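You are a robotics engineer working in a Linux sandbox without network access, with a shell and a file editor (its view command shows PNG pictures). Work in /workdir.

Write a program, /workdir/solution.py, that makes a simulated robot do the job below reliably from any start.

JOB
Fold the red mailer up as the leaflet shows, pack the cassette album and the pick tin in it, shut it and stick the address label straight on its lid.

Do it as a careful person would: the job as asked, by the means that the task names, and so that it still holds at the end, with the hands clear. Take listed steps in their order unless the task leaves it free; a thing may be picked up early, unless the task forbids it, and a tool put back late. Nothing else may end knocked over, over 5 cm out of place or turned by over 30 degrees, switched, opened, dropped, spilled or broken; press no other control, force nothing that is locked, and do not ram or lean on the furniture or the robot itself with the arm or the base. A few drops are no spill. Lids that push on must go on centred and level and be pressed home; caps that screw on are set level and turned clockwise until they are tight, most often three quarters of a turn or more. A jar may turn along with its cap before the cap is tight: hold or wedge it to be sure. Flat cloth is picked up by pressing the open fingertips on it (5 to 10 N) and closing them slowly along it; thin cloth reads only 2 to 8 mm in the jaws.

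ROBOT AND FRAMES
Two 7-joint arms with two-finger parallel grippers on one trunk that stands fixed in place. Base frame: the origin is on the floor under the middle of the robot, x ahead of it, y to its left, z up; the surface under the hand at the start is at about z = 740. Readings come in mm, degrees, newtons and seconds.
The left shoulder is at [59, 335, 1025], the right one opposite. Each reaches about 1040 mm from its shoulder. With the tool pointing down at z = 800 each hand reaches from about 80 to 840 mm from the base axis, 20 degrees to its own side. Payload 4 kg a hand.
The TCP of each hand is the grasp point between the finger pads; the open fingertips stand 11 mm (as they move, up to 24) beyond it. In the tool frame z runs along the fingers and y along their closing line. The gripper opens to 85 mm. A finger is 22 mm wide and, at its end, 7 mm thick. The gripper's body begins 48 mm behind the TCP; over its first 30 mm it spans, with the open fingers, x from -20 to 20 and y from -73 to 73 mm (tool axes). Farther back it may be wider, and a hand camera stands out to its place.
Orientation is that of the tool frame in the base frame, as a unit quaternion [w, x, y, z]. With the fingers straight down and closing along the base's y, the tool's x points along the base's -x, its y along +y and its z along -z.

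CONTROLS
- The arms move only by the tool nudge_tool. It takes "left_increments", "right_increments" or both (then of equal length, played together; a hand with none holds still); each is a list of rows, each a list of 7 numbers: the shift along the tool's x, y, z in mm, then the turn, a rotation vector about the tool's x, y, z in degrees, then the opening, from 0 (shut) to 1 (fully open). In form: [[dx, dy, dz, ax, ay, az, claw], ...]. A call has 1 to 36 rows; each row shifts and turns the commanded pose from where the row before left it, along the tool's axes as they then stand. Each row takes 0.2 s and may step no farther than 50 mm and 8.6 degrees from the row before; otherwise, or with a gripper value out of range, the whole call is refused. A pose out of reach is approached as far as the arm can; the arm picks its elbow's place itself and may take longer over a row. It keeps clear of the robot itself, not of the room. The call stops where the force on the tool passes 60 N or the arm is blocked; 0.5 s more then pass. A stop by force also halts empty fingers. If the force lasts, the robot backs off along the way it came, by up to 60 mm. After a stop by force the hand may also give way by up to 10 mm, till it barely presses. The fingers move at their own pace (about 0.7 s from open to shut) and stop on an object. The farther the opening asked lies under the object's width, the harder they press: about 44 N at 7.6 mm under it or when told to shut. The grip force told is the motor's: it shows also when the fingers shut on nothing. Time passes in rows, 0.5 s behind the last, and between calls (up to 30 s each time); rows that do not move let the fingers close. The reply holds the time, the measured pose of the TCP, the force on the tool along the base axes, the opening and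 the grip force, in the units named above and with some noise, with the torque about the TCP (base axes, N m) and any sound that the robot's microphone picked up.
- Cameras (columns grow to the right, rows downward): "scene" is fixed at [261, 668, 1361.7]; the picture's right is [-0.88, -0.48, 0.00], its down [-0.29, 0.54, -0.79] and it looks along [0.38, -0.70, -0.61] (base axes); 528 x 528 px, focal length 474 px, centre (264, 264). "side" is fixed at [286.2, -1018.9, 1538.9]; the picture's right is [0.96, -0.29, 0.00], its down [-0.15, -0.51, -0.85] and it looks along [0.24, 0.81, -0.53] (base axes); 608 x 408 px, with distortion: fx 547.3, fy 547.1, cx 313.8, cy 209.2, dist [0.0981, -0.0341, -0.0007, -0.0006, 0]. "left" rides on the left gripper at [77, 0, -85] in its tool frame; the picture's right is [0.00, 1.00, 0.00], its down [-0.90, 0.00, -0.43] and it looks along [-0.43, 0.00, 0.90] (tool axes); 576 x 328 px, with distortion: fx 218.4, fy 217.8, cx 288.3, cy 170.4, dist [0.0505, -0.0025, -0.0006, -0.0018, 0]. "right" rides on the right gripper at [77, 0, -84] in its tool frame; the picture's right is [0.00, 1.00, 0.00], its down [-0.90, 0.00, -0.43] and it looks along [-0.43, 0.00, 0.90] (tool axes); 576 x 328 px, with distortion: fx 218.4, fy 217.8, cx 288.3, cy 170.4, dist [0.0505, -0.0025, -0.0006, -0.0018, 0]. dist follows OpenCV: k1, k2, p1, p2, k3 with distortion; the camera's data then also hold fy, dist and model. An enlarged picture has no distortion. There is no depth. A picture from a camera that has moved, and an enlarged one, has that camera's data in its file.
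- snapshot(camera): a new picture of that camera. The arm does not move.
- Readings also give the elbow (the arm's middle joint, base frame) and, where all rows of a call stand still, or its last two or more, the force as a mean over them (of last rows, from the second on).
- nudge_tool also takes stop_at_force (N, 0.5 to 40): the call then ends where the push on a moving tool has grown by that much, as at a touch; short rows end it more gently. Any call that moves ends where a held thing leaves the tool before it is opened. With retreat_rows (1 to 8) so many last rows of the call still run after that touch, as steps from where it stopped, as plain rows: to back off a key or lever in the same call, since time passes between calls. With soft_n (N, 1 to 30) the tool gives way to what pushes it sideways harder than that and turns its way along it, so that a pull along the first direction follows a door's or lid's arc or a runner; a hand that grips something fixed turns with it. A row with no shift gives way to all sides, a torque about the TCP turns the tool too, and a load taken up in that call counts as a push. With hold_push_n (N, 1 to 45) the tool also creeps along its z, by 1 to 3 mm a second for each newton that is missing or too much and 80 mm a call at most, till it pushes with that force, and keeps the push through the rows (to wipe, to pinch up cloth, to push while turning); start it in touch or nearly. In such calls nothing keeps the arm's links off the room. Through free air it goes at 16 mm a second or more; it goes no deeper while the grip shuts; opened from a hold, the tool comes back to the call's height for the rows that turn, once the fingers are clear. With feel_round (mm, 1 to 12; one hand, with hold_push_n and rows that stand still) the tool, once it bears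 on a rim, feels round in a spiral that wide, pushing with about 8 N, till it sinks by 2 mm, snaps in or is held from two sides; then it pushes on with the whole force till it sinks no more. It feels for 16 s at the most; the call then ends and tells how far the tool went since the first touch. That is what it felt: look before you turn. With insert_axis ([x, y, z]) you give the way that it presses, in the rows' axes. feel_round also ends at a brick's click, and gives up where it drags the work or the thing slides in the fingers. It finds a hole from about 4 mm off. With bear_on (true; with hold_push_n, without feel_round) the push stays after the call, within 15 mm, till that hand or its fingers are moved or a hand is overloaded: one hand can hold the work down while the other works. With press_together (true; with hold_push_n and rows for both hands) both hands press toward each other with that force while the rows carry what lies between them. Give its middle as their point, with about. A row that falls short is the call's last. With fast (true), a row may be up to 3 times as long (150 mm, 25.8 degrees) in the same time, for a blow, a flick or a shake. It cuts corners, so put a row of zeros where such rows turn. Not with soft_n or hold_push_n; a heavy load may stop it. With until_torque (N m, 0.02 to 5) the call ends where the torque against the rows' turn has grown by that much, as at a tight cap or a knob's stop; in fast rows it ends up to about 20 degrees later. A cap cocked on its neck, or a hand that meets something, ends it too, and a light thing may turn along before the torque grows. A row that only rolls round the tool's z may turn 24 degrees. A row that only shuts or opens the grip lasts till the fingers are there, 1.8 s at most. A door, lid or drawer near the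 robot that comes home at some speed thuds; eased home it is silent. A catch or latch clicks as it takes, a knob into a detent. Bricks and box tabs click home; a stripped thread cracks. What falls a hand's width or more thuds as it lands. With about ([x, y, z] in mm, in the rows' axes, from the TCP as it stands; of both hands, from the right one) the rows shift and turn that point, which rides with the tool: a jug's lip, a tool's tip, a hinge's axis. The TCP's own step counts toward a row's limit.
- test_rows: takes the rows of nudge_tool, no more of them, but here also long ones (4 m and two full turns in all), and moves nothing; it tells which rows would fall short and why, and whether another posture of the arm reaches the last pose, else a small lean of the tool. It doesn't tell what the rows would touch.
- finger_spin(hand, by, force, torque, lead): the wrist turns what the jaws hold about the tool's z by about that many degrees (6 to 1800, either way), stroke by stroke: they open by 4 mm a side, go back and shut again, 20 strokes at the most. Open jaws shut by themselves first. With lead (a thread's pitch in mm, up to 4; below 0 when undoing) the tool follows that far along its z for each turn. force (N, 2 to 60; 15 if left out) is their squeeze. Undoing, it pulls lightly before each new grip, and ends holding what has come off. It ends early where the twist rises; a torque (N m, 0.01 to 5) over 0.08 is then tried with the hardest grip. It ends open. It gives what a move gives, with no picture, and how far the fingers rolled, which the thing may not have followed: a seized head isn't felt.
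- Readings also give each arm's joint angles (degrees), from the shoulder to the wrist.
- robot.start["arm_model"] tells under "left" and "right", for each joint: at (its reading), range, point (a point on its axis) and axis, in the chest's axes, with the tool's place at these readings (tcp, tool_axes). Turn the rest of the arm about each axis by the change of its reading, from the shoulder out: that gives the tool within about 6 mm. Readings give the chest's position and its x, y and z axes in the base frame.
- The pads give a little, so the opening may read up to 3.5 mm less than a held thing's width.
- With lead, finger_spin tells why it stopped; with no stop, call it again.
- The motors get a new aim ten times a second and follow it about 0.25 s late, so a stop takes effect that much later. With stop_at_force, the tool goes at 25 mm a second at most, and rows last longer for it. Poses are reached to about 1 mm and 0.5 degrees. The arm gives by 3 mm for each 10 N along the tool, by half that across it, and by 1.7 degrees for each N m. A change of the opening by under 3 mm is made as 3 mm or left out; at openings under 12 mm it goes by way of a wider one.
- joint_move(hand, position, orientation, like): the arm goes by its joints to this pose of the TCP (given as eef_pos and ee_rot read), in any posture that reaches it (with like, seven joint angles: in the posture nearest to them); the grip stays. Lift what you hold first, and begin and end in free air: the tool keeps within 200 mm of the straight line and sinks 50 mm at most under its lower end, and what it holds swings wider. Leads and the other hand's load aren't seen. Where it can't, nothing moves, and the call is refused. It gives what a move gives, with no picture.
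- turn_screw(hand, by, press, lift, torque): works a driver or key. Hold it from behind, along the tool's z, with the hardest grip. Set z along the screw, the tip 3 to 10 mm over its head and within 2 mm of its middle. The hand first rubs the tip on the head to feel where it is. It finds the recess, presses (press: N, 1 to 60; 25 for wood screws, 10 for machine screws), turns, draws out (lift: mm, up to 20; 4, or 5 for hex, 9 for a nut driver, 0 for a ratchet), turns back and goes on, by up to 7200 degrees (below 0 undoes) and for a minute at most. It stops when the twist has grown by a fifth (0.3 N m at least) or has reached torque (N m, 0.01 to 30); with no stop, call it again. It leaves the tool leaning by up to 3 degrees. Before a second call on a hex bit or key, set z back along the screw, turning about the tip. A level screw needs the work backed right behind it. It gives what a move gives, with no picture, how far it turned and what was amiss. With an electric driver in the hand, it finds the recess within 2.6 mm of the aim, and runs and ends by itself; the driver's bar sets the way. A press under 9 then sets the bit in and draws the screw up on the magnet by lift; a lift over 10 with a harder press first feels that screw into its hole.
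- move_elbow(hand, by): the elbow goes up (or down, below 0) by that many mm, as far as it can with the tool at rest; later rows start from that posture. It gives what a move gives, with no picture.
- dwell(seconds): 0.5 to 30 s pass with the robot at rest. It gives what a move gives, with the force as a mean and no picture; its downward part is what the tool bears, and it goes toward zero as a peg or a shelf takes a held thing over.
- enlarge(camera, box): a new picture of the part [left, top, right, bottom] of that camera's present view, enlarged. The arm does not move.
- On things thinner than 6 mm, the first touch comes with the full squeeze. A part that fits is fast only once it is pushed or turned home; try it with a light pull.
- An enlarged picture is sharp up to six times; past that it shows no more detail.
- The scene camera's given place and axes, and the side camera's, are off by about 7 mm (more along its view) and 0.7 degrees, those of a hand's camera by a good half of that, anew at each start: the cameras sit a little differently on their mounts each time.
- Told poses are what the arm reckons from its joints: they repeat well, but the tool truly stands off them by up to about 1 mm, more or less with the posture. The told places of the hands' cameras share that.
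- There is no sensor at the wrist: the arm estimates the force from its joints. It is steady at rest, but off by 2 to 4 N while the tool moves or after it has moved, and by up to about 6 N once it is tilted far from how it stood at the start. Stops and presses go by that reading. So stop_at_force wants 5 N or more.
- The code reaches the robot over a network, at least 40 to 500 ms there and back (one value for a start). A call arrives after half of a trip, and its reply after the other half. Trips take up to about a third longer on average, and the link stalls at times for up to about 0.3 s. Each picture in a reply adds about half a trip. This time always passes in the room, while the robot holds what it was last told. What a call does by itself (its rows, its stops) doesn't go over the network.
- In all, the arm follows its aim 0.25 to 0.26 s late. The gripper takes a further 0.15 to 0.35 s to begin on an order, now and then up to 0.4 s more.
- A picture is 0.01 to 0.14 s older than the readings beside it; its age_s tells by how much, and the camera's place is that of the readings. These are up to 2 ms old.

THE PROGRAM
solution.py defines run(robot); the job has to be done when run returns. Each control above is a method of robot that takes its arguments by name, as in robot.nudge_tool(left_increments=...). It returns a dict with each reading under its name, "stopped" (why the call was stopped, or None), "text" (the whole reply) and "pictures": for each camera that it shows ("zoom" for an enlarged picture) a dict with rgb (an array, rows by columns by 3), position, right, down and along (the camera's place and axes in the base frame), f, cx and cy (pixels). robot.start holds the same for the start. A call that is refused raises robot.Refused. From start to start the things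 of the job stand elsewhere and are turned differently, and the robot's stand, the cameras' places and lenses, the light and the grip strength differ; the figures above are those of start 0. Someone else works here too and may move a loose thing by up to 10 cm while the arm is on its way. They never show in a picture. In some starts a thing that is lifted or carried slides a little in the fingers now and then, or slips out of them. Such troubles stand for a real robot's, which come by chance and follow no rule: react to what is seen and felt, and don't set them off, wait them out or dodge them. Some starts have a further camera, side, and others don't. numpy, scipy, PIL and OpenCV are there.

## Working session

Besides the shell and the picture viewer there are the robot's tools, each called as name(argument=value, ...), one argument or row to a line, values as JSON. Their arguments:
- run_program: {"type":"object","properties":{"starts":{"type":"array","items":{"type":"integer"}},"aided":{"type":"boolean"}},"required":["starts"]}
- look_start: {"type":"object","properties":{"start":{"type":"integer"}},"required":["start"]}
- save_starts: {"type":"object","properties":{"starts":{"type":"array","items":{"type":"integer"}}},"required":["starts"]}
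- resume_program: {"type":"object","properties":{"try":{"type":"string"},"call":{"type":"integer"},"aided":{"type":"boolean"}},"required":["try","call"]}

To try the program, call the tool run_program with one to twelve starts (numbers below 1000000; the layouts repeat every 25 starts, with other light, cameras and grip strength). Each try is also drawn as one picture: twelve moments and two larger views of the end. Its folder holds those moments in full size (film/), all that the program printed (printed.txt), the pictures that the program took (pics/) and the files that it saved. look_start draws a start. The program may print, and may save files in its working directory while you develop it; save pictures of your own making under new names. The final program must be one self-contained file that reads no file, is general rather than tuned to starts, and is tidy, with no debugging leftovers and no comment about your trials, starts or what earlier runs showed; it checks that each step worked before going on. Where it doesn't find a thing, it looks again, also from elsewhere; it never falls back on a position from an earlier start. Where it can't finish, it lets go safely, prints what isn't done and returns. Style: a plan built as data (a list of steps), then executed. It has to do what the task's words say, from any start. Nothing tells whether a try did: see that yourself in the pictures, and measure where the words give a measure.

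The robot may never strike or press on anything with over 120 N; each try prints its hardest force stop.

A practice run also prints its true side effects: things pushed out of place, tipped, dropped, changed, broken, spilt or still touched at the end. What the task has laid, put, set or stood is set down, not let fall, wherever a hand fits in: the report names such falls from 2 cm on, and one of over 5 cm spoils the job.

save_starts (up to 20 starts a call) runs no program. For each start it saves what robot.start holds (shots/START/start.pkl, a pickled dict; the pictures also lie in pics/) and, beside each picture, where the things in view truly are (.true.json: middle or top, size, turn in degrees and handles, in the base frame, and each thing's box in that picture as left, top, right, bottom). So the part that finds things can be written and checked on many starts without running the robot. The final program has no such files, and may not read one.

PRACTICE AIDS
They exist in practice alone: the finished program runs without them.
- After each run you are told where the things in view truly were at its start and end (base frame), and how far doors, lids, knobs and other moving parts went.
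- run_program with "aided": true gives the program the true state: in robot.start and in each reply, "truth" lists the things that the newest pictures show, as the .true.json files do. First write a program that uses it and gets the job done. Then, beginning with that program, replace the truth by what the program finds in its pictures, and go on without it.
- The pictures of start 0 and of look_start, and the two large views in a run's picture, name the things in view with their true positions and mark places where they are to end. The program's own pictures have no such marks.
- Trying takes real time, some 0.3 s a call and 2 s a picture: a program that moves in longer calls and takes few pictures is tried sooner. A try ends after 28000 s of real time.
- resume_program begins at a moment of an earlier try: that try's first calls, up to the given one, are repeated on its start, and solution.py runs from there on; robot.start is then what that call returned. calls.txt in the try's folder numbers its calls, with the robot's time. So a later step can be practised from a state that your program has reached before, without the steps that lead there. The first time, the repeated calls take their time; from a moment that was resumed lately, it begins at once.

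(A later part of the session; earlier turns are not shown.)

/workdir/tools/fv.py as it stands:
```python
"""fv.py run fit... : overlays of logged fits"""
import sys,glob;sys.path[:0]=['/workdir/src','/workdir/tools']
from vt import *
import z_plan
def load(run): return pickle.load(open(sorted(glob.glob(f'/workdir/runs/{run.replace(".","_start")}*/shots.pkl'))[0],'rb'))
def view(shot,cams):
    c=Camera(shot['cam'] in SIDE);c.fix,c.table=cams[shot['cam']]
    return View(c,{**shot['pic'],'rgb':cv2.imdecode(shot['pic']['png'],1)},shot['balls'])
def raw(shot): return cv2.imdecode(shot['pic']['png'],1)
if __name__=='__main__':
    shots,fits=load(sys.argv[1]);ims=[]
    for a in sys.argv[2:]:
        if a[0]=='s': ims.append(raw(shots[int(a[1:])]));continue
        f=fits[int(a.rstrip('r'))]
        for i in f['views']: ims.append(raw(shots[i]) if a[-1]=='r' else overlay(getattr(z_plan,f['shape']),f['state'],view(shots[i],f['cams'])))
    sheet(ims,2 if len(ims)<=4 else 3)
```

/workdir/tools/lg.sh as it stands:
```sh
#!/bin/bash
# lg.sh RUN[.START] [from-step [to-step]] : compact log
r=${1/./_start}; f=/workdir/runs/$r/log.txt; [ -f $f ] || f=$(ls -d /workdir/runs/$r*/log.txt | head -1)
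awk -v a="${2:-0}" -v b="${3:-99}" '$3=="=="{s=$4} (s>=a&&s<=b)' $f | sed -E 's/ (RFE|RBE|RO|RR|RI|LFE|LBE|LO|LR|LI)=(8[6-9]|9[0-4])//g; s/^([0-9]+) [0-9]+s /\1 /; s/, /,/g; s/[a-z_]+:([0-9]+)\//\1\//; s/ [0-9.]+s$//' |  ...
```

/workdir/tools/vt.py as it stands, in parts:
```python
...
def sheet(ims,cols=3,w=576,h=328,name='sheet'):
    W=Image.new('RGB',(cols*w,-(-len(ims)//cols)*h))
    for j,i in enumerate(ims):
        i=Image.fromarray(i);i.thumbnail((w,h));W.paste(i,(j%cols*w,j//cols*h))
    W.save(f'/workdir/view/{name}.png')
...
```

```bash
cd /workdir; for s in 2 3 7 9 10; do echo "--- $s"; W=190 tools/lg.sh 079.$s 3 4 | grep -E "raise_back_wall:10(90|91|92|93|96|97|98)|:1101|clamp_back_wall:11(1[0-9])" | sed -E 's/ (FW|LFE|RFE)=[-0-9]+//g; s/raise_back_wall://; s/clamp_back_wall:/c/' ; done | cut -c1-130;  W=200 tools/lg.sh 079.5 1 1 | grep "drag_blank:.* l\[" | tail -10 | sed 's/drag_blank://'
```

```text
--- 2
95 1090 r[-34,0,8] F[1,0,-1] e1 g0.0 T(496,-57,0)  
96 1091 r[-32,0,-10] F[-1,1,1] e0 g0.0 T(485,-57,0 z6 t45)  
97 1092 l[128,91,117] F[-1,-3,2] e1 g60.5 T(485,-57,0 z5 t42)  
98 1093 l[128,91,118] F[1,-2,5] e1 g3.1 T(485,-57,0 z5 t40) BW=-4 LW=14  
99 1096 r[6,0,21] F[1,4,2] e2 g0.0 T(484,-56,0 z4 t37) LW=15  
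100 1097 l[133,92,87] F[1,-3,1] e0 g6.3 r[12,0,8] F[-5,-3,20] e11 g0.0 T(486,-56,0) BW=36 L=10 LW=13  
101 1098 l[23,92,114] F[0,-2,6] e1 g3.1 T(486,-56,0) BW=97 L=5  
104 1101 l[105,170,109] F[0,-2,3] e1 g45.1 T(486,-56,0) BW=53  
111 c1112 l[62,71,18] F[0,-2,4] e1 g59.8 T(486,-56,0) BW=53  
112 c1113 l[55,72,17] F[2,1,23] e12 g2.8 T(486,-56,0) BW=85  
113 c1117 r[21,-2,12] F[-1,3,-2] e0 g0.0 T(486,-56,0) BW=85  
114 c1118 r[-30,-42,127] F[1,2,-1] e1 g0.0 T(486,-56,0) BW=84  
--- 3
91 1090 r[-34,0,9] F[0,0,1] e1 g0.0 T(545,11,0)  
92 1091 r[-31,0,-11] F[-2,1,1] e1 g0.0 T(533,11,0 z3 t41)  
93 1092 l[128,92,115] F[-2,3,1] e1 g60.1 T(533,11,0 z3 t41)  
94 1093 l[128,91,116] F[-2,-2,2] e1 g3.2 T(533,11,0 z3 t39) BW=-3 LW=15  
95 1096 r[6,-1,20] F[0,1,2] e1 g0.0 T(533,12,0 z3 t37) LW=15  
96 1097 l[132,92,86] F[0,2,-1] e1 g6.4 r[11,0,9] F[-7,-2,23] e12 g0.0 T(533,12,1 z1 t6) BW=26 L=10 LW=13  
97 1098 l[23,92,114] F[1,2,2] e1 g2.8 T(534,12,1) BW=96 L=6  
100 1101 l[105,170,109] F[0,1,0] e1 g45.2 T(534,13,1) BW=52  
107 c1112 l[62,71,19] F[-2,2,0] e1 g60.1 T(534,13,1) BW=52  
108 c1113 l[55,72,17] F[3,2,18] e12 g2.8 T(534,13,1) BW=85  
109 c1117 r[24,-2,12] F[1,1,1] e1 g0.0 T(534,13,1) BW=85  
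110 c1118 r[-27,-42,127] F[-1,2,0] e0 g0.0 T(534,13,1) BW=85  
--- 7
106 1090 r[-34,0,9] F[-1,-2,0] e0 g0.0 T(494,-39,0)  
107 1091 r[-31,0,-11] F[-1,-1,2] e0 g0.0 T(481,-39,0 z2 t41)  
108 1092 l[128,92,116] F[-1,-2,1] e1 g61.2 T(479,-39,0 z1 t40)  
109 1093 l[128,91,117] F[-1,-4,1] e1 g3.2 T(479,-39,0 z0 t39) LW=14  
110 1096 r[6,1,19] F[-1,-2,1] e1 g0.0 T(479,-39,0 z0 t37) LW=15  
111 1097 l[133,92,86] F[-1,-1,-3] e0 g6.4 r[11,0,8] F[-6,-4,22] e12 g0.0 T(479,-39,0 z0 t2) BW=32 L=10 LW=13  
112 1098 l[24,92,114] F[-1,-2,1] e1 g2.9 T(479,-39,0) BW=94 L=8  
115 1101 l[104,171,109] F[-1,-2,0] e1 g45.2 T(480,-39,0) BW=51  
122 c1112 l[62,71,18] F[-1,-2,0] e1 g60.3 T(480,-39,0) BW=51  
123 c1113 l[55,71,17] F[2,1,18] e13 g2.9 T(480,-39,0) BW=84  
124 c1117 r[24,-2,12] F[1,-2,0] e0 g0.0 T(480,-39,0) BW=84  
125 c1118 r[-25,-41,127] F[0,-1,-1] e1 g0.0 T(480,-39,0) BW=84  
--- 9
89 1090 r[-34,0,8] F[-2,-1,0] e1 g0.0 T(497,-68,0)  
90 1091 r[-32,0,-10] F[0,-3,0] e0 g0.0 T(485,-67,0 z6 t41)  
91 1092 l[128,91,116] F[-4,0,7] e1 g59.7 T(485,-67,0 z5 t41)  
92 1093 l[128,92,117] F[-2,-2,7] e0 g3.2 T(485,-67,0 z5 t39) LW=14  
93 1096 r[6,0,21] F[0,-1,1] e1 g0.0 T(484,-66,0 z4 t37) LW=14  
94 1097 l[133,92,87] F[-3,0,4] e0 g6.7 r[11,0,7] F[-6,-5,21] e11 g0.0 T(485,-66,0) BW=36 L=10 LW=13  
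95 1098 l[23,92,114] F[-2,-2,10] e1 g3.2 T(485,-66,0) BW=97 L=5  
98 1101 l[104,170,108] F[-3,-2,6] e1 g44.7 T(486,-66,0) BW=53  
105 c1112 l[61,71,19] F[-4,0,5] e1 g60.9 T(486,-66,0) BW=53  
106 c1113 l[55,71,17] F[3,-1,21] e12 g2.9 T(486,-66,0) BW=85  
107 c1117 r[22,-2,12] F[1,-2,-1] e0 g0.0 T(486,-66,0) BW=84  
108 c1118 r[-28,-43,126] F[2,-2,-1] e1 g0.0 T(486,-66,0) BW=84  
--- 10
78 1090 r[-35,0,8] F[0,-2,0] e1 g0.0 T(498,1,1)  
79 1091 r[-33,0,-9] F[0,0,3] e1 g0.0 T(487,2,2 z7 t41)  
80 1092 l[128,91,117] F[1,2,-1] e0 g61.2 T(487,2,2 z7 t40)  
81 1093 l[128,91,118] F[2,0,-2] e1 g3.2 T(484,2,2 z4 t39) LW=15  
82 1096 r[6,0,22] F[-1,0,3] e2 g0.0 T(484,3,2 z4 t38) LW=15  
83 1097 l[132,92,87] F[3,1,-5] e0 g6.0 r[11,0,8] F[-4,-3,20] e11 g0.0 T(485,3,2) BW=35 L=10 LW=12  
84 1098 l[23,92,113] F[4,0,-2] e0 g2.8 T(485,3,2) BW=94 L=8  
87 1101 l[105,171,109] F[3,0,-3] e1 g45.2 T(486,3,2) BW=51 LW=3  
94 c1112 l[62,72,19] F[1,2,-2] e1 g59.6 T(486,3,2) BW=51 LW=3  
95 c1113 l[55,73,17] F[7,4,18] e12 g2.8 T(485,3,2) BW=85 LW=3  
96 c1117 r[23,-4,13] F[1,0,0] e1 g0.0 T(485,3,2) BW=85 LW=3  
97 c1118 r[-29,-42,126] F[1,0,1] e1 g0.0 T(485,3,2) BW=85 LW=3  
85 1011 l[10,50,18] F[0,3,1] e0 g0.0 r[10,-49,18] F[0,-3,0] e1 g0.0 T(544,-102,3)   
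86 1012 l[10,50,4] F[-2,4,10] e5 g0.0 r[10,-50,4] F[-1,-3,8] e5 g0.0 T(544,-103,3)   
87 1014 l[10,50,4] F[-1,2,9] e6 g0.0 r[9,-49,4] F[5,-4,6] e7 g0.0 T(544,-103,3)   
88 1016 l[10,50,19] F[0,2,1] e0 g0.0 r[10,-50,19] F[0,-3,0] e0 g0.0 T(549,-102,-11)   
89 1017 l[10,103,92] F[0,1,0] e1 g0.0 r[10,-103,92] F[0,-2,-1] e0 g0.0 T(549,-102,-11)   
98 1011 l[10,50,18] F[0,0,0] e0 g0.0 r[10,-50,19] F[-2,-1,1] e1 g0.0 T(549,-102,-11)   
99 1012 l[10,50,4] F[-2,3,8] e5 g0.0 r[10,-49,4] F[-2,-3,10] e5 g0.0 T(549,-102,-11)   
100 1014 l[-2,51,4] F[4,0,7] e7 g0.0 r[11,-47,4] F[-2,-6,10] e5 g0.0 T(549,-102,-11)   
101 1016 l[10,50,18] F[1,2,0] e0 g0.0 r[10,-50,19] F[1,-2,-1] e1 g0.0 T(548,-102,-10)   
102 1017 l[10,102,91] F[0,2,0] e1 g0.0 r[11,-103,92] F[0,-1,0] e1 g0.0 T(548,-102,-10)   
```

```bash
cd /workdir; W=175 tools/lg.sh 079.9 19 22 | sed -E 's/ (FW|BW)=8[0-9]//g; s/shut_lid://'; python3 - <<'E'
import sys;sys.path[:0]=['/workdir/tools','/workdir/src']
import fv
ims=[]
for r,k in(('079.2',19),('079.3',19),('079.7',21),('079.10',17)):
    import glob,pickle
    shots,fits=pickle.load(open(f'/workdir/runs/{r.replace(".","_start")}/shots.pkl','rb'));ims.append(fv.raw(shots[fits[k]['views'][0]]))
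fv.sheet(ims,2)
E
```

```text
316 == 19 tuck the flap in and shut the lid
318 1499 r[87,0,178] F[0,-1,-2] e1 g0.0 T(557,-10,0 z3 t3) LW=172 RW=81  
319 1500 r[23,0,153] F[3,-3,6] e6 g0.0 T(552,-7,-2) L=6 TF=108 LW=172 RW=81  
320 1502 l[6,52,99] F[6,1,31] e16 g16.8 r[-46,0,72] F[-2,-2,-1] e1 g0.0 T(547,-5,5) L=42 TF=84 LW=172 RW=82 RR=96  
321 1502 l[2,57,77] F[6,5,16] e10 g8.7 r[-54,-4,47] F[-7,-9,-8] e9 g0.0 T(572,-3,15 z9 t5) L=72 TF=48 LW=172  
322 1504 r[-79,-30,110] F[0,-3,-4] e1 g0.0 T(564,-4,11 z3 t2) L=75 TF=14 LW=172  
323 1505 r[-10,-9,103] F[0,-2,-2] e1 g0.0 T(563,-3,11) L=76 TF=14 LW=172 RW=88  
324 1506 r[-19,-10,87] F[2,-2,2] e4 g0.0 T(562,-2,11) L=76 TF=14 LW=172 RW=88  
325 1507 l[-5,52,72] F[-4,-2,12] e2 g11.3 T(561,-2,10) L=77 TF=14 LW=172 RW=88  
326 1508 l[-18,98,74] F[-3,-6,5] e2 g11.9 T(554,24,12) L=77 TF=15 LW=156 RW=88  
327 1509 r[-22,-9,81] F[-4,-6,37] e26 g0.0 T(554,24,12) L=80 TF=15 LW=172 LR=95 LI=85 RW=88  
328 1510 l[-34,200,104] F[-2,-3,7] e0 g11.6 T(536,96,4) LW=104 LI=85 RW=86  
330 1512 r[-24,-10,73] F[1,-2,-1] e0 g0.0 T(536,96,4) LW=104 LI=85 RW=86  
331 1513 r[1,-100,150] F[0,-1,0] e1 g0.0 T(536,96,4) L=47 TF=15 LW=104 LI=85 RW=86  
335   FIT32 1515 MAILER x=563.4(+31.4) y=-1.8(-87.8) yaw=6.1(-0.9).7(-1.2) L=94.5(+54.1) m=0.16 n=386
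335   FIT33 1515 MAILER x=1030.2(+498.2) y=-69.6(-155.6) yaw=76.4(+69.4).0(+3.1) L=87.0(+46.6) m=0.36 n=925
339   FIT34 1515 MAILER x=544.3(+12.3) y=12.1(-73.9) yaw=5.3(-1.7).9(+4.0) L=96.2(+55.8) m=0.25 n=406
339   FIT35 1515 MAILER x=532.2(+0.2) y=84.8(-1.2) yaw=7.1(+0.1).8(-1.1) L=105.4(+65.0) m=0.64 n=370
341 swing left [-71,46,-107,113,61,52,131] 
345 swing right [-34,4,-24,113,146,-36,38] 
347   FIT36 1515 MAILER x=575.0(+43.0) y=-7.5(-93.5) yaw=-1.6(-8.6).4(+0.5) L=93.8(+53.4) m=0.03 n=477
347   FIT37 1515 MAILER x=966.1(+434.1) y=-7.3(-93.3) yaw=1.1(-5.9) BW=92.5(+7.6) L=95.4(+55.0) m=0.36 n=943
351 swing right [-45,16,-30,104,142,-67,68] 
353   FIT38 1515 MAILER x=541.1(+9.1) y=14.9(-71.1) yaw=6.2(-0.8).9(+1.0) L=94.4(+54.0) m=0.31 n=377
353   FIT39 1515 MAILER x=532.8(+0.8) y=86.6(+0.6) yaw=7.2(+0.2).8(+0.9) L=95.0(+54.6) m=0.66 n=358
354 == 20 peel the label off
356 swing right [-54,14,-74,104,38,57,131] 
360   FIT40 peel_label:1550 LABEL_ON_FEEDER x=718.7 y=-249.8 yaw=-14.4 z=0.9 m=0.99 n=148 label[719,-250,816] y-14 t0
362 swing right [-73,55,-67,122,-64,36,51] 
364   FIT41 peel_label:1556 LABEL_ON_FEEDER x=720.7 y=-250.3 yaw=-14.1 m=0.89 n=74 label[719,-250,816] y-14 t0
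365 1558/feel:824 r[112,-379,76] F[-1,-1,-3] e0 g29.9 T(532,86,7) L=40 TF=15 LW=103 LI=85 RW=81 label[719,-250,816] y-14 t0  
366 peel_label:1559 r[111,-380,78] F[-1,-2,0] e2 g0.3 T(532,86,7) L=40 TF=15 LW=103 LI=85 RW=81 label[719,-250,817] y-14 t0  
368 peel_label:1563 r[128,-337,191] F[-1,-2,-3] e0 g0.3 T(532,86,7) L=40 TF=15 LW=103 LI=85 RW=81 label[728,-212,908] y-13 t38  
369 == 21 stick the label on the lid
373   FIT42 stick_label:1591 MAILER x=533.3(+1.3) y=84.6(-1.4) yaw=7.3(+0.3).2(+0.3) L=95.5(+55.1) m=0.69 n=415
375 swing right [-47,34,-23,109,-57,82,53] 
377 stick_label:1593 r[-17,-29,99] F[-1,-4,-3] e0 g2.0 T(562,133,22) L=41 TF=52 LW=103 RW=82 RR=95 RI=85 label[522,83,861] y23 t84  
381   FIT43 stick_label:1594 LABEL x=550.7 y=74.0 yaw=-17.8 z=86.3 slope=33.0 m=0.34 n=131 label[523,83,862] y23 t82
381 FAILED the label is not seen over the lid ['stick_label:1594','see_label:1575']
381 END failed at 21 stick the label on the lid: the label is not seen over the lid T(562,133,22) L=41 TF=51 LW=103 RW=82 cassette[552,121,751] y24 t90 tin[544,119
```

View /workdir/view/sheet.png

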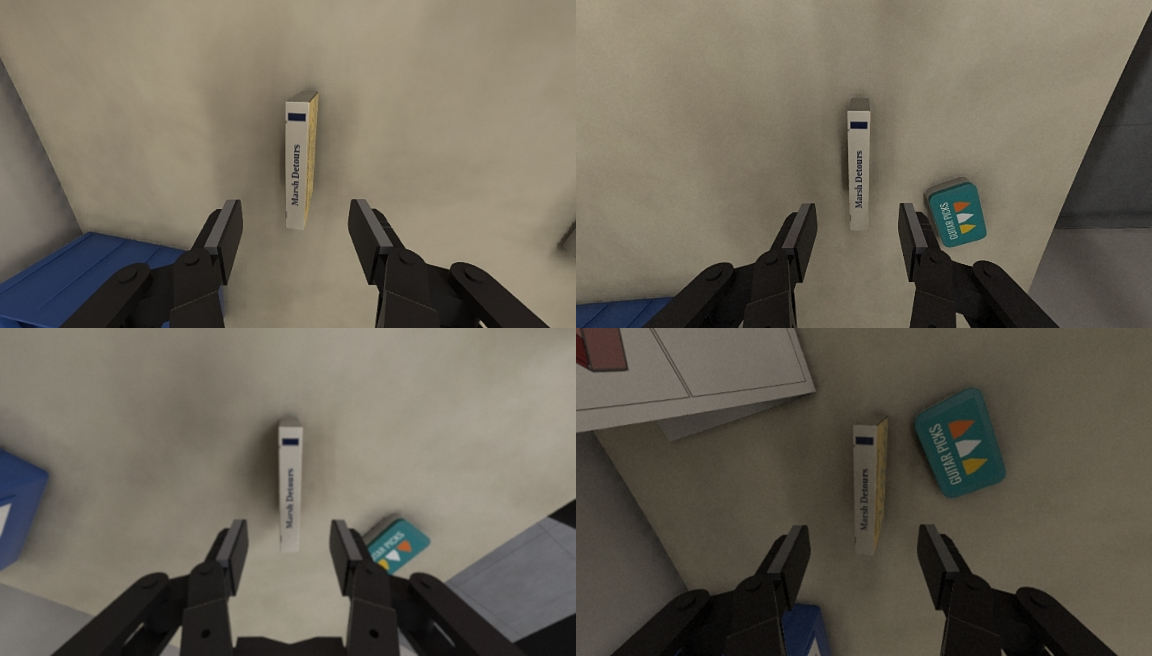

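```bash
cd /workdir && wc -l src/*.py && cat src/a_base.py
```

```text
  371 src/a_base.py
  380 src/b_see.py
  196 src/c_job.py
  291 src/d_fold.py
  176 src/e_pack.py
  108 src/f_shut.py
  116 src/g_label.py
   67 src/z_plan.py
 1705 total
"""Folds the red mailer, packs the cassette and the tin, shuts the lid and sticks the label on it.

Lengths are in mm, angles in degrees.  The mailer's own frame has its origin under the middle of
its floor, u toward the lid, v to the left and z up.
"""
import re
from collections import namedtuple

import cv2
import numpy as np
from scipy.spatial import cKDTree
from scipy.spatial.transform import Rotation

X, Y, Z = np.eye(3)
TABLE = 740.0
SIDE = {'left': 1, 'right': -1}
OTHER = {'left': 'right', 'right': 'left'}


class Failed(Exception):
    """A step did not work."""


# ---------------------------------------------------------------------------------------------
# Geometry
# ---------------------------------------------------------------------------------------------

def vec(*values):
    return np.array(values, float)


def unit(v):
    return np.asarray(v, float) / np.linalg.norm(v)


def skew(v):
    return np.array([[0, -v[2], v[1]], [v[2], 0, -v[0]], [-v[1], v[0], 0]], float)


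def rot(axis, degrees):
    k, a = skew(axis), np.radians(degrees)
    return np.eye(3) + np.sin(a) * k + (1 - np.cos(a)) * k @ k


def turn_between(a, b):
    """Rotation vector, in the axes of a, that turns a into b."""
    return Rotation.from_matrix(a.T @ b).as_rotvec(degrees=True)


def turned(rotvec):
    return Rotation.from_rotvec(rotvec, degrees=True).as_matrix()


def wrap(degrees, period=360):
    return (degrees + period / 2) % period - period / 2


def aim(z, x):
    """Tool axes from the direction of the fingers and of the camera's side."""
    return np.column_stack([x, np.cross(z, x), z])


class Frame:
    """A place and axes."""

    def __init__(self, origin=(0, 0, 0), axes=np.eye(3)):
        self.origin, self.axes = np.asarray(origin, float), axes

    def __call__(self, points):
        return np.asarray(points, float) @ self.axes.T + self.origin

    def __mul__(self, other):
        if isinstance(other, Frame):
            return Frame(self(other.origin), self.axes @ other.axes)
        return Pose(self(other.tip), self.axes @ other.axes, other.gap)

    @property
    def yaw(self):
        return np.degrees(np.arctan2(self.axes[1, 0], self.axes[0, 0]))

    def local(self, points):
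        return (np.asarray(points, float) - self.origin) @ self.axes


def on_table(x, y, yaw=0.0):
    return Frame((x, y, TABLE), rot(Z, yaw))


def hinge(point, axis, degrees):
    axes = rot(axis, degrees)
    return Frame(point - axes @ point, axes)


# ---------------------------------------------------------------------------------------------
# The hands and arms
# ---------------------------------------------------------------------------------------------

DOWN = aim(-Z, -X)
CAMERA = vec(77, 0, -85)
FINGERTIP = np.array([[a * 11, b * 7, 0] for a in (1, -1) for b in (1, -1)]
                     + [[a * 8, b * 13, -6.5] for a in (1, -1) for b in (1, -1)], float)


def finger_length(gap):
    """How far the fingertips stand beyond the TCP at this opening."""
    return np.sqrt(57.5 ** 2 - (gap / 2 - 5.6) ** 2) - 33.0


class Pose(namedtuple('Pose', 'tip axes gap', defaults=[0.0])):
    """A hand: the point between its fingertips, its axes and its opening."""

    @property
    def tcp(self):
        return self.tip - self.axes[:, 2] * finger_length(self.gap)

    def moved(self, *shift):
        return self._replace(tip=self.tip + vec(*shift))

    def backed(self, distance):
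        return self._replace(tip=self.tip - self.axes[:, 2] * distance)

    def opened(self, gap):
        return self._replace(gap=gap)

    def jaws(self, gap):
        """Only the fingers move."""
        return self.opened(gap).backed(finger_length(self.gap) - finger_length(gap))

    def at_height(self, z):
        return self.moved(0, 0, max(0, z - self.tip[2]))

    def towards(self, other, t):
        return Pose(self.tip + (other.tip - self.tip) * t,
                    self.axes @ turned(turn_between(self.axes, other.axes) * t),
                    self.gap + (other.gap - self.gap) * t)

    def steps_to(self, other, mm, deg):
        far = max(np.linalg.norm(other.tcp - self.tcp) / mm,
                  np.linalg.norm(turn_between(self.axes, other.axes)) / deg)
        return max(1, int(np.ceil(far - 1e-6)))


def lean(hand, out=0.0, forward=0.0, camera=0.0):
    """Tool axes with the wrist leaning out to the hand's own side and the fingers pointing forward.

    The camera is on the robot's side at camera = 0 and on the inner side at 90.
    """
    s = SIDE[hand]
    return rot(Y, -forward) @ rot(X, -s * out) @ rot(Z, s * camera) @ DOWN


def touching(axes, point, direction):
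    """Shut fingers that just touch a surface at a point, pushing in a direction."""
    return Pose(point - direction * max(FINGERTIP @ axes.T @ direction), axes)


def watching(point, axes, distance, gap=85.0):
    """A hand whose camera has a point in the middle of its free view."""
    ray = rot(Y, -12) @ Z
    return Pose(point - axes @ (CAMERA + distance * ray - finger_length(gap) * Z), axes, gap)


def hand_balls(pose):
    """Balls (x, y, z, radius) that enclose a hand and its wrist."""
    half = pose.gap / 2
    balls = [(x, s * (half + 5), z, 9) for s in (1, -1) for x in (-5, 5) for z in (-7, -18, -29, -40)]
    balls += [(x, s * y, z, r) for s in (1, -1) for x in (-6, 6) for y, z, r in
              ((half + 8, -52, 15), (half * 0.7 + 22, -66, 15), (half * 0.5 + 37, -80, 15),
               (half * 0.25 + 50, -92, 15), (half * 0.4 + 12, -78, 15), (40, -106, 18))]
    balls += [(0, 0, -102, 26), (0, 0, -130, 42), (-38, 0, -130, 26), (45, 0, -140, 26),
              (78, 0, -120, 26), (55, -22, -185, 28), (55, 22, -185, 28)]
    balls += [(0, 0, z, 48) for z in range(-170, -340, -40)]
    balls = np.array(balls, float)
    return np.column_stack([Frame(pose.tip, pose.axes)(balls[:, :3]), balls[:, 3]])


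def along_path(path, mm=25.0, deg=7.0):
    poses = [path[0]]
    for a, b in zip(path, path[1:]):
        n = a.steps_to(b, mm, deg)
        poses += [a.towards(b, k / n) for k in range(1, n + 1)]
    return poses


def sweep(path):
    return np.array([hand_balls(pose) for pose in along_path(path)])


class Room:
    """Points on the things, and balls round the other arm, that a hand has to keep clear of."""

    def __init__(self, points, balls=((0, 0, 0, 0),)):
        self.tree, self.balls = cKDTree(np.vstack([[(0, 0, 0)], *points])), np.array(balls, float)

    def clearance(self, balls):
        things = self.tree.query(balls[..., :3], distance_upper_bound=150)[0]
        arm = np.linalg.norm(balls[..., None, :3] - self.balls[:, :3], axis=-1) - self.balls[:, 3]
        return (np.minimum(things, arm.min(-1)) - balls[..., 3]).min(-1)

    def route(self, start, end):
        """The lowest way between two poses that is free."""
        def crowding(path):
            return np.sum(np.maximum(0, 25 - self.clearance(sweep(path))) ** 3) + 300 * len(along_path(path))

        heights = [max(start.tip[2], end.tip[2]), TABLE + 130, TABLE + 200, TABLE + 270]
        return min([[start, end]] + [[start, start.at_height(z), end.at_height(z), end] for z in heights], key=crowding)


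class Arm:
    """Kinematics of one arm, for many postures at once."""

    def __init__(self, hand, start):
        model = start['arm_model'][hand]
        chest = Frame(start['chest position'], np.array(start['chest axes']).T)
        self.side = SIDE[hand]
        self.zero = np.array(model['at'])
        self.low, self.high = np.array(model['range']).T
        self.points = chest(model['point'])
        self.axes = np.array([chest.axes @ unit(a) for a in model['axis']])
        self.tool = chest * Frame(model['tcp'], np.array(model['tool_axes']).T)

    def forward(self, q):
        """TCP, tool axes, joint places and joint axes."""
        angles = np.radians(q - self.zero)[:, :, None, None]
        r, t = np.tile(np.eye(3), (len(q), 1, 1)), np.zeros((len(q), 3))
        places, axes = [], []
        for i, (point, axis) in enumerate(zip(self.points, self.axes)):
            places.append(r @ point + t)
            axes.append(r @ axis)
            k = skew(axis)
            r = r @ (np.eye(3) + np.sin(angles[:, i]) * k + (1 - np.cos(angles[:, i])) * (k @ k))
            t = places[-1] - r @ point
        return r @ self.tool.origin + t, r @ self.tool.axes, np.stack(places, 1), np.stack(axes, 1)

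    def solve(self, q, pose, rounds):
        """Postures near q that reach a pose, and by how much each misses it."""
        goal = pose.tcp
        for _ in range(rounds):
            tcp, r, places, axes = self.forward(q)
            error = np.hstack([(goal - tcp) / 300,
                               Rotation.from_matrix(pose.axes @ r.transpose(0, 2, 1)).as_rotvec()])
            jac = np.concatenate([np.cross(axes, tcp[:, None] - places) / 300, axes], 2)
            normal = jac.transpose(0, 2, 1) @ jac + 1e-3 * np.eye(6)
            step = (jac @ np.linalg.solve(normal, error[..., None]))[..., 0]
            step /= np.maximum(1, np.abs(step).max(1, keepdims=True) / 0.3)
            q = np.clip(q + np.degrees(step), self.low, self.high)
        return q, np.linalg.norm(error, axis=1) * 300

    def postures(self, pose):
        """Many different postures, elbow up, that reach a pose."""
        seeds = np.random.default_rng(0).uniform(self.low, self.high, (80, 7)) * [.35, 0, .6, .7, .8, .7, .9]
        q, miss = self.solve(seeds + [0, 60, 0, 0, 0, 0, 0], pose, 50)
        return q[(miss < 1) & (q[:, 1] > 0)]

    def links(self, q):
        """Points along the upper arm and the forearm."""
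        places = self.forward(q)[2]
        t = np.linspace(0, 1, 7)[None, :, None]
        return np.concatenate([places[:, a, None] * (1 - t) + places[:, b, None] * t
                               for a, b in ((1, 3), (3, 5))], 1)

    def ease(self, q, poses, other):
        """How easily each posture follows the poses: about the degrees that its joints have to spare."""
        worst = np.full(len(q), 30.0)
        for pose in poses:
            q, miss = self.solve(q, pose, 4)
            links = self.links(q)
            elbow = links[:, 6]
            apart = np.linalg.norm(links[:, 4:, None] - other[:, :3], axis=3) - other[:, 3] - 48
            worst = np.min([worst, np.minimum(q - self.low, self.high - q).min(1), np.abs(q[:, 5]) + 5,
                            (elbow[:, 2] - TABLE - 140) / 5, 33 - 3 * miss, 5 + apart.min((1, 2)) / 3,
                            (780 - elbow[:, 1] * self.side) / 4,
                            (elbow[:, 1] * self.side + np.maximum(elbow[:, 0] - 100, 0)) / 5], axis=0)
        return worst


class Rig:
    """The robot, moved by poses of its fingertips."""

    def __init__(self, robot):
        self.robot = robot
        self.reply = robot.start
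        self.arms = {hand: Arm(hand, robot.start) for hand in SIDE}
        self.told = {hand: self.measured(hand) for hand in SIDE}
        self.heard = ''

    def note(self, reply):
        self.reply = reply
        self.heard += reply['text']
        return reply

    def gap(self, hand):
        return self.reply[hand + '_finger_gap']

    def force(self, hand):
        return np.array(self.reply[hand + '_ft_force'])

    def joints(self, hand):
        return np.array([self.reply[hand + '_joint angles']], float)

    def measured(self, hand, gap=None):
        gap = np.clip(self.gap(hand), 0, 85) if gap is None else gap
        w, x, y, z = self.reply[hand + '_ee_rot']
        axes = Rotation.from_quat([x, y, z, w]).as_matrix()
        return Pose(self.reply[hand + '_eef_pos'] + axes[:, 2] * finger_length(gap), axes, gap)

    def balls(self, hand):
        links = self.arms[hand].links(self.joints(hand))[0]
        return np.vstack([hand_balls(self.measured(hand)), np.column_stack([links, np.full(len(links), 58)])])

    def wait(self, seconds):
        self.note(self.robot.dwell(seconds=seconds))

    def rows(self, goals, mm, deg):
        """Poses of both hands, row by row, from where they are through the goals."""
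        rows, now = [], self.told
        for goal in goals:
            n = max(now[hand].steps_to(goal[hand], mm, deg) for hand in SIDE)
            rows += [{hand: now[hand].towards(goal[hand], k / n) for hand in SIDE} for k in range(1, n + 1)]
            now = goal
        return rows

    def increments(self, hand, rows):
        """The rows as the robot takes them: it rounds shifts to 0.1 mm, so each makes up for the one before."""
        poses = [self.told[hand]] + [row[hand] for row in rows]
        at, increments = poses[0].tcp, []
        for a, b in zip(poses, poses[1:]):
            shift = np.round(a.axes.T @ (b.tcp - at), 1)
            at = at + a.axes @ shift
            increments.append([*shift.tolist(), *turn_between(a.axes, b.axes).tolist(), float(np.clip(b.gap / 85, 0, 1))])
        return increments

    def move(self, paths, mm=40.0, deg=8.0, carrying=False, **options):
        """Moves the hands in step along their paths.  Returns why they were stopped, if they were."""
        goals = [{hand: paths[hand][min(i, len(paths[hand]) - 1)] if hand in paths else self.told[hand]
                  for hand in SIDE} for i in range(max(map(len, paths.values())))]
        rows, hands = self.rows(goals, mm, deg), list(paths)
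        for _ in range(30):
            part = rows[:36]
            sent = {hand + '_increments': self.increments(hand, part) for hand in hands}
            stopped = self.note(self.robot.nudge_tool(**sent, **options))['stopped']
            if not stopped:
                self.told, rows = dict(part[-1]), rows[36:]
                if not rows:
                    break
                continue
            row = re.search(r'row (\d+)', stopped)
            done = min(int(row.group(1)), len(part)) if row else 1
            self.told = {hand: self.measured(hand, part[done - 1][hand].gap) for hand in SIDE}
            if carrying or 'left the tool' not in stopped:
                break
            rows, hands = self.rows(rows[done - 1:done], min(mm, 8), deg) + rows[done:], list(SIDE)
        return stopped

    def swing(self, hand, pose, posture):
        """Goes to a pose by the joints; both ends must be high above the table."""
        x, y, z, w = Rotation.from_matrix(pose.axes).as_quat().tolist()
        pose = pose.opened(self.told[hand].gap)
        self.note(self.robot.joint_move(hand=hand, position=pose.tcp.tolist(), orientation=[w, x, y, z],
                                        like=posture.tolist()))
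        self.told[hand] = self.measured(hand, pose.gap) if self.reply['stopped'] else pose

    def home(self, hand, axes=None, gap=None):
        """A pose high up on the hand's own side."""
        axes = lean(hand, 15) if axes is None else axes
        tip = vec(440, SIDE[hand] * 330, TABLE + 310) + axes[:, 2] * [170, 110, 0]
        return Pose(tip, axes, self.told[hand].gap if gap is None else gap)

    def ease(self, hand, path, postures=None):
        postures = self.joints(hand) if postures is None else postures
        return self.arms[hand].ease(postures, along_path(path, 50, 12), self.balls(OTHER[hand]))
```

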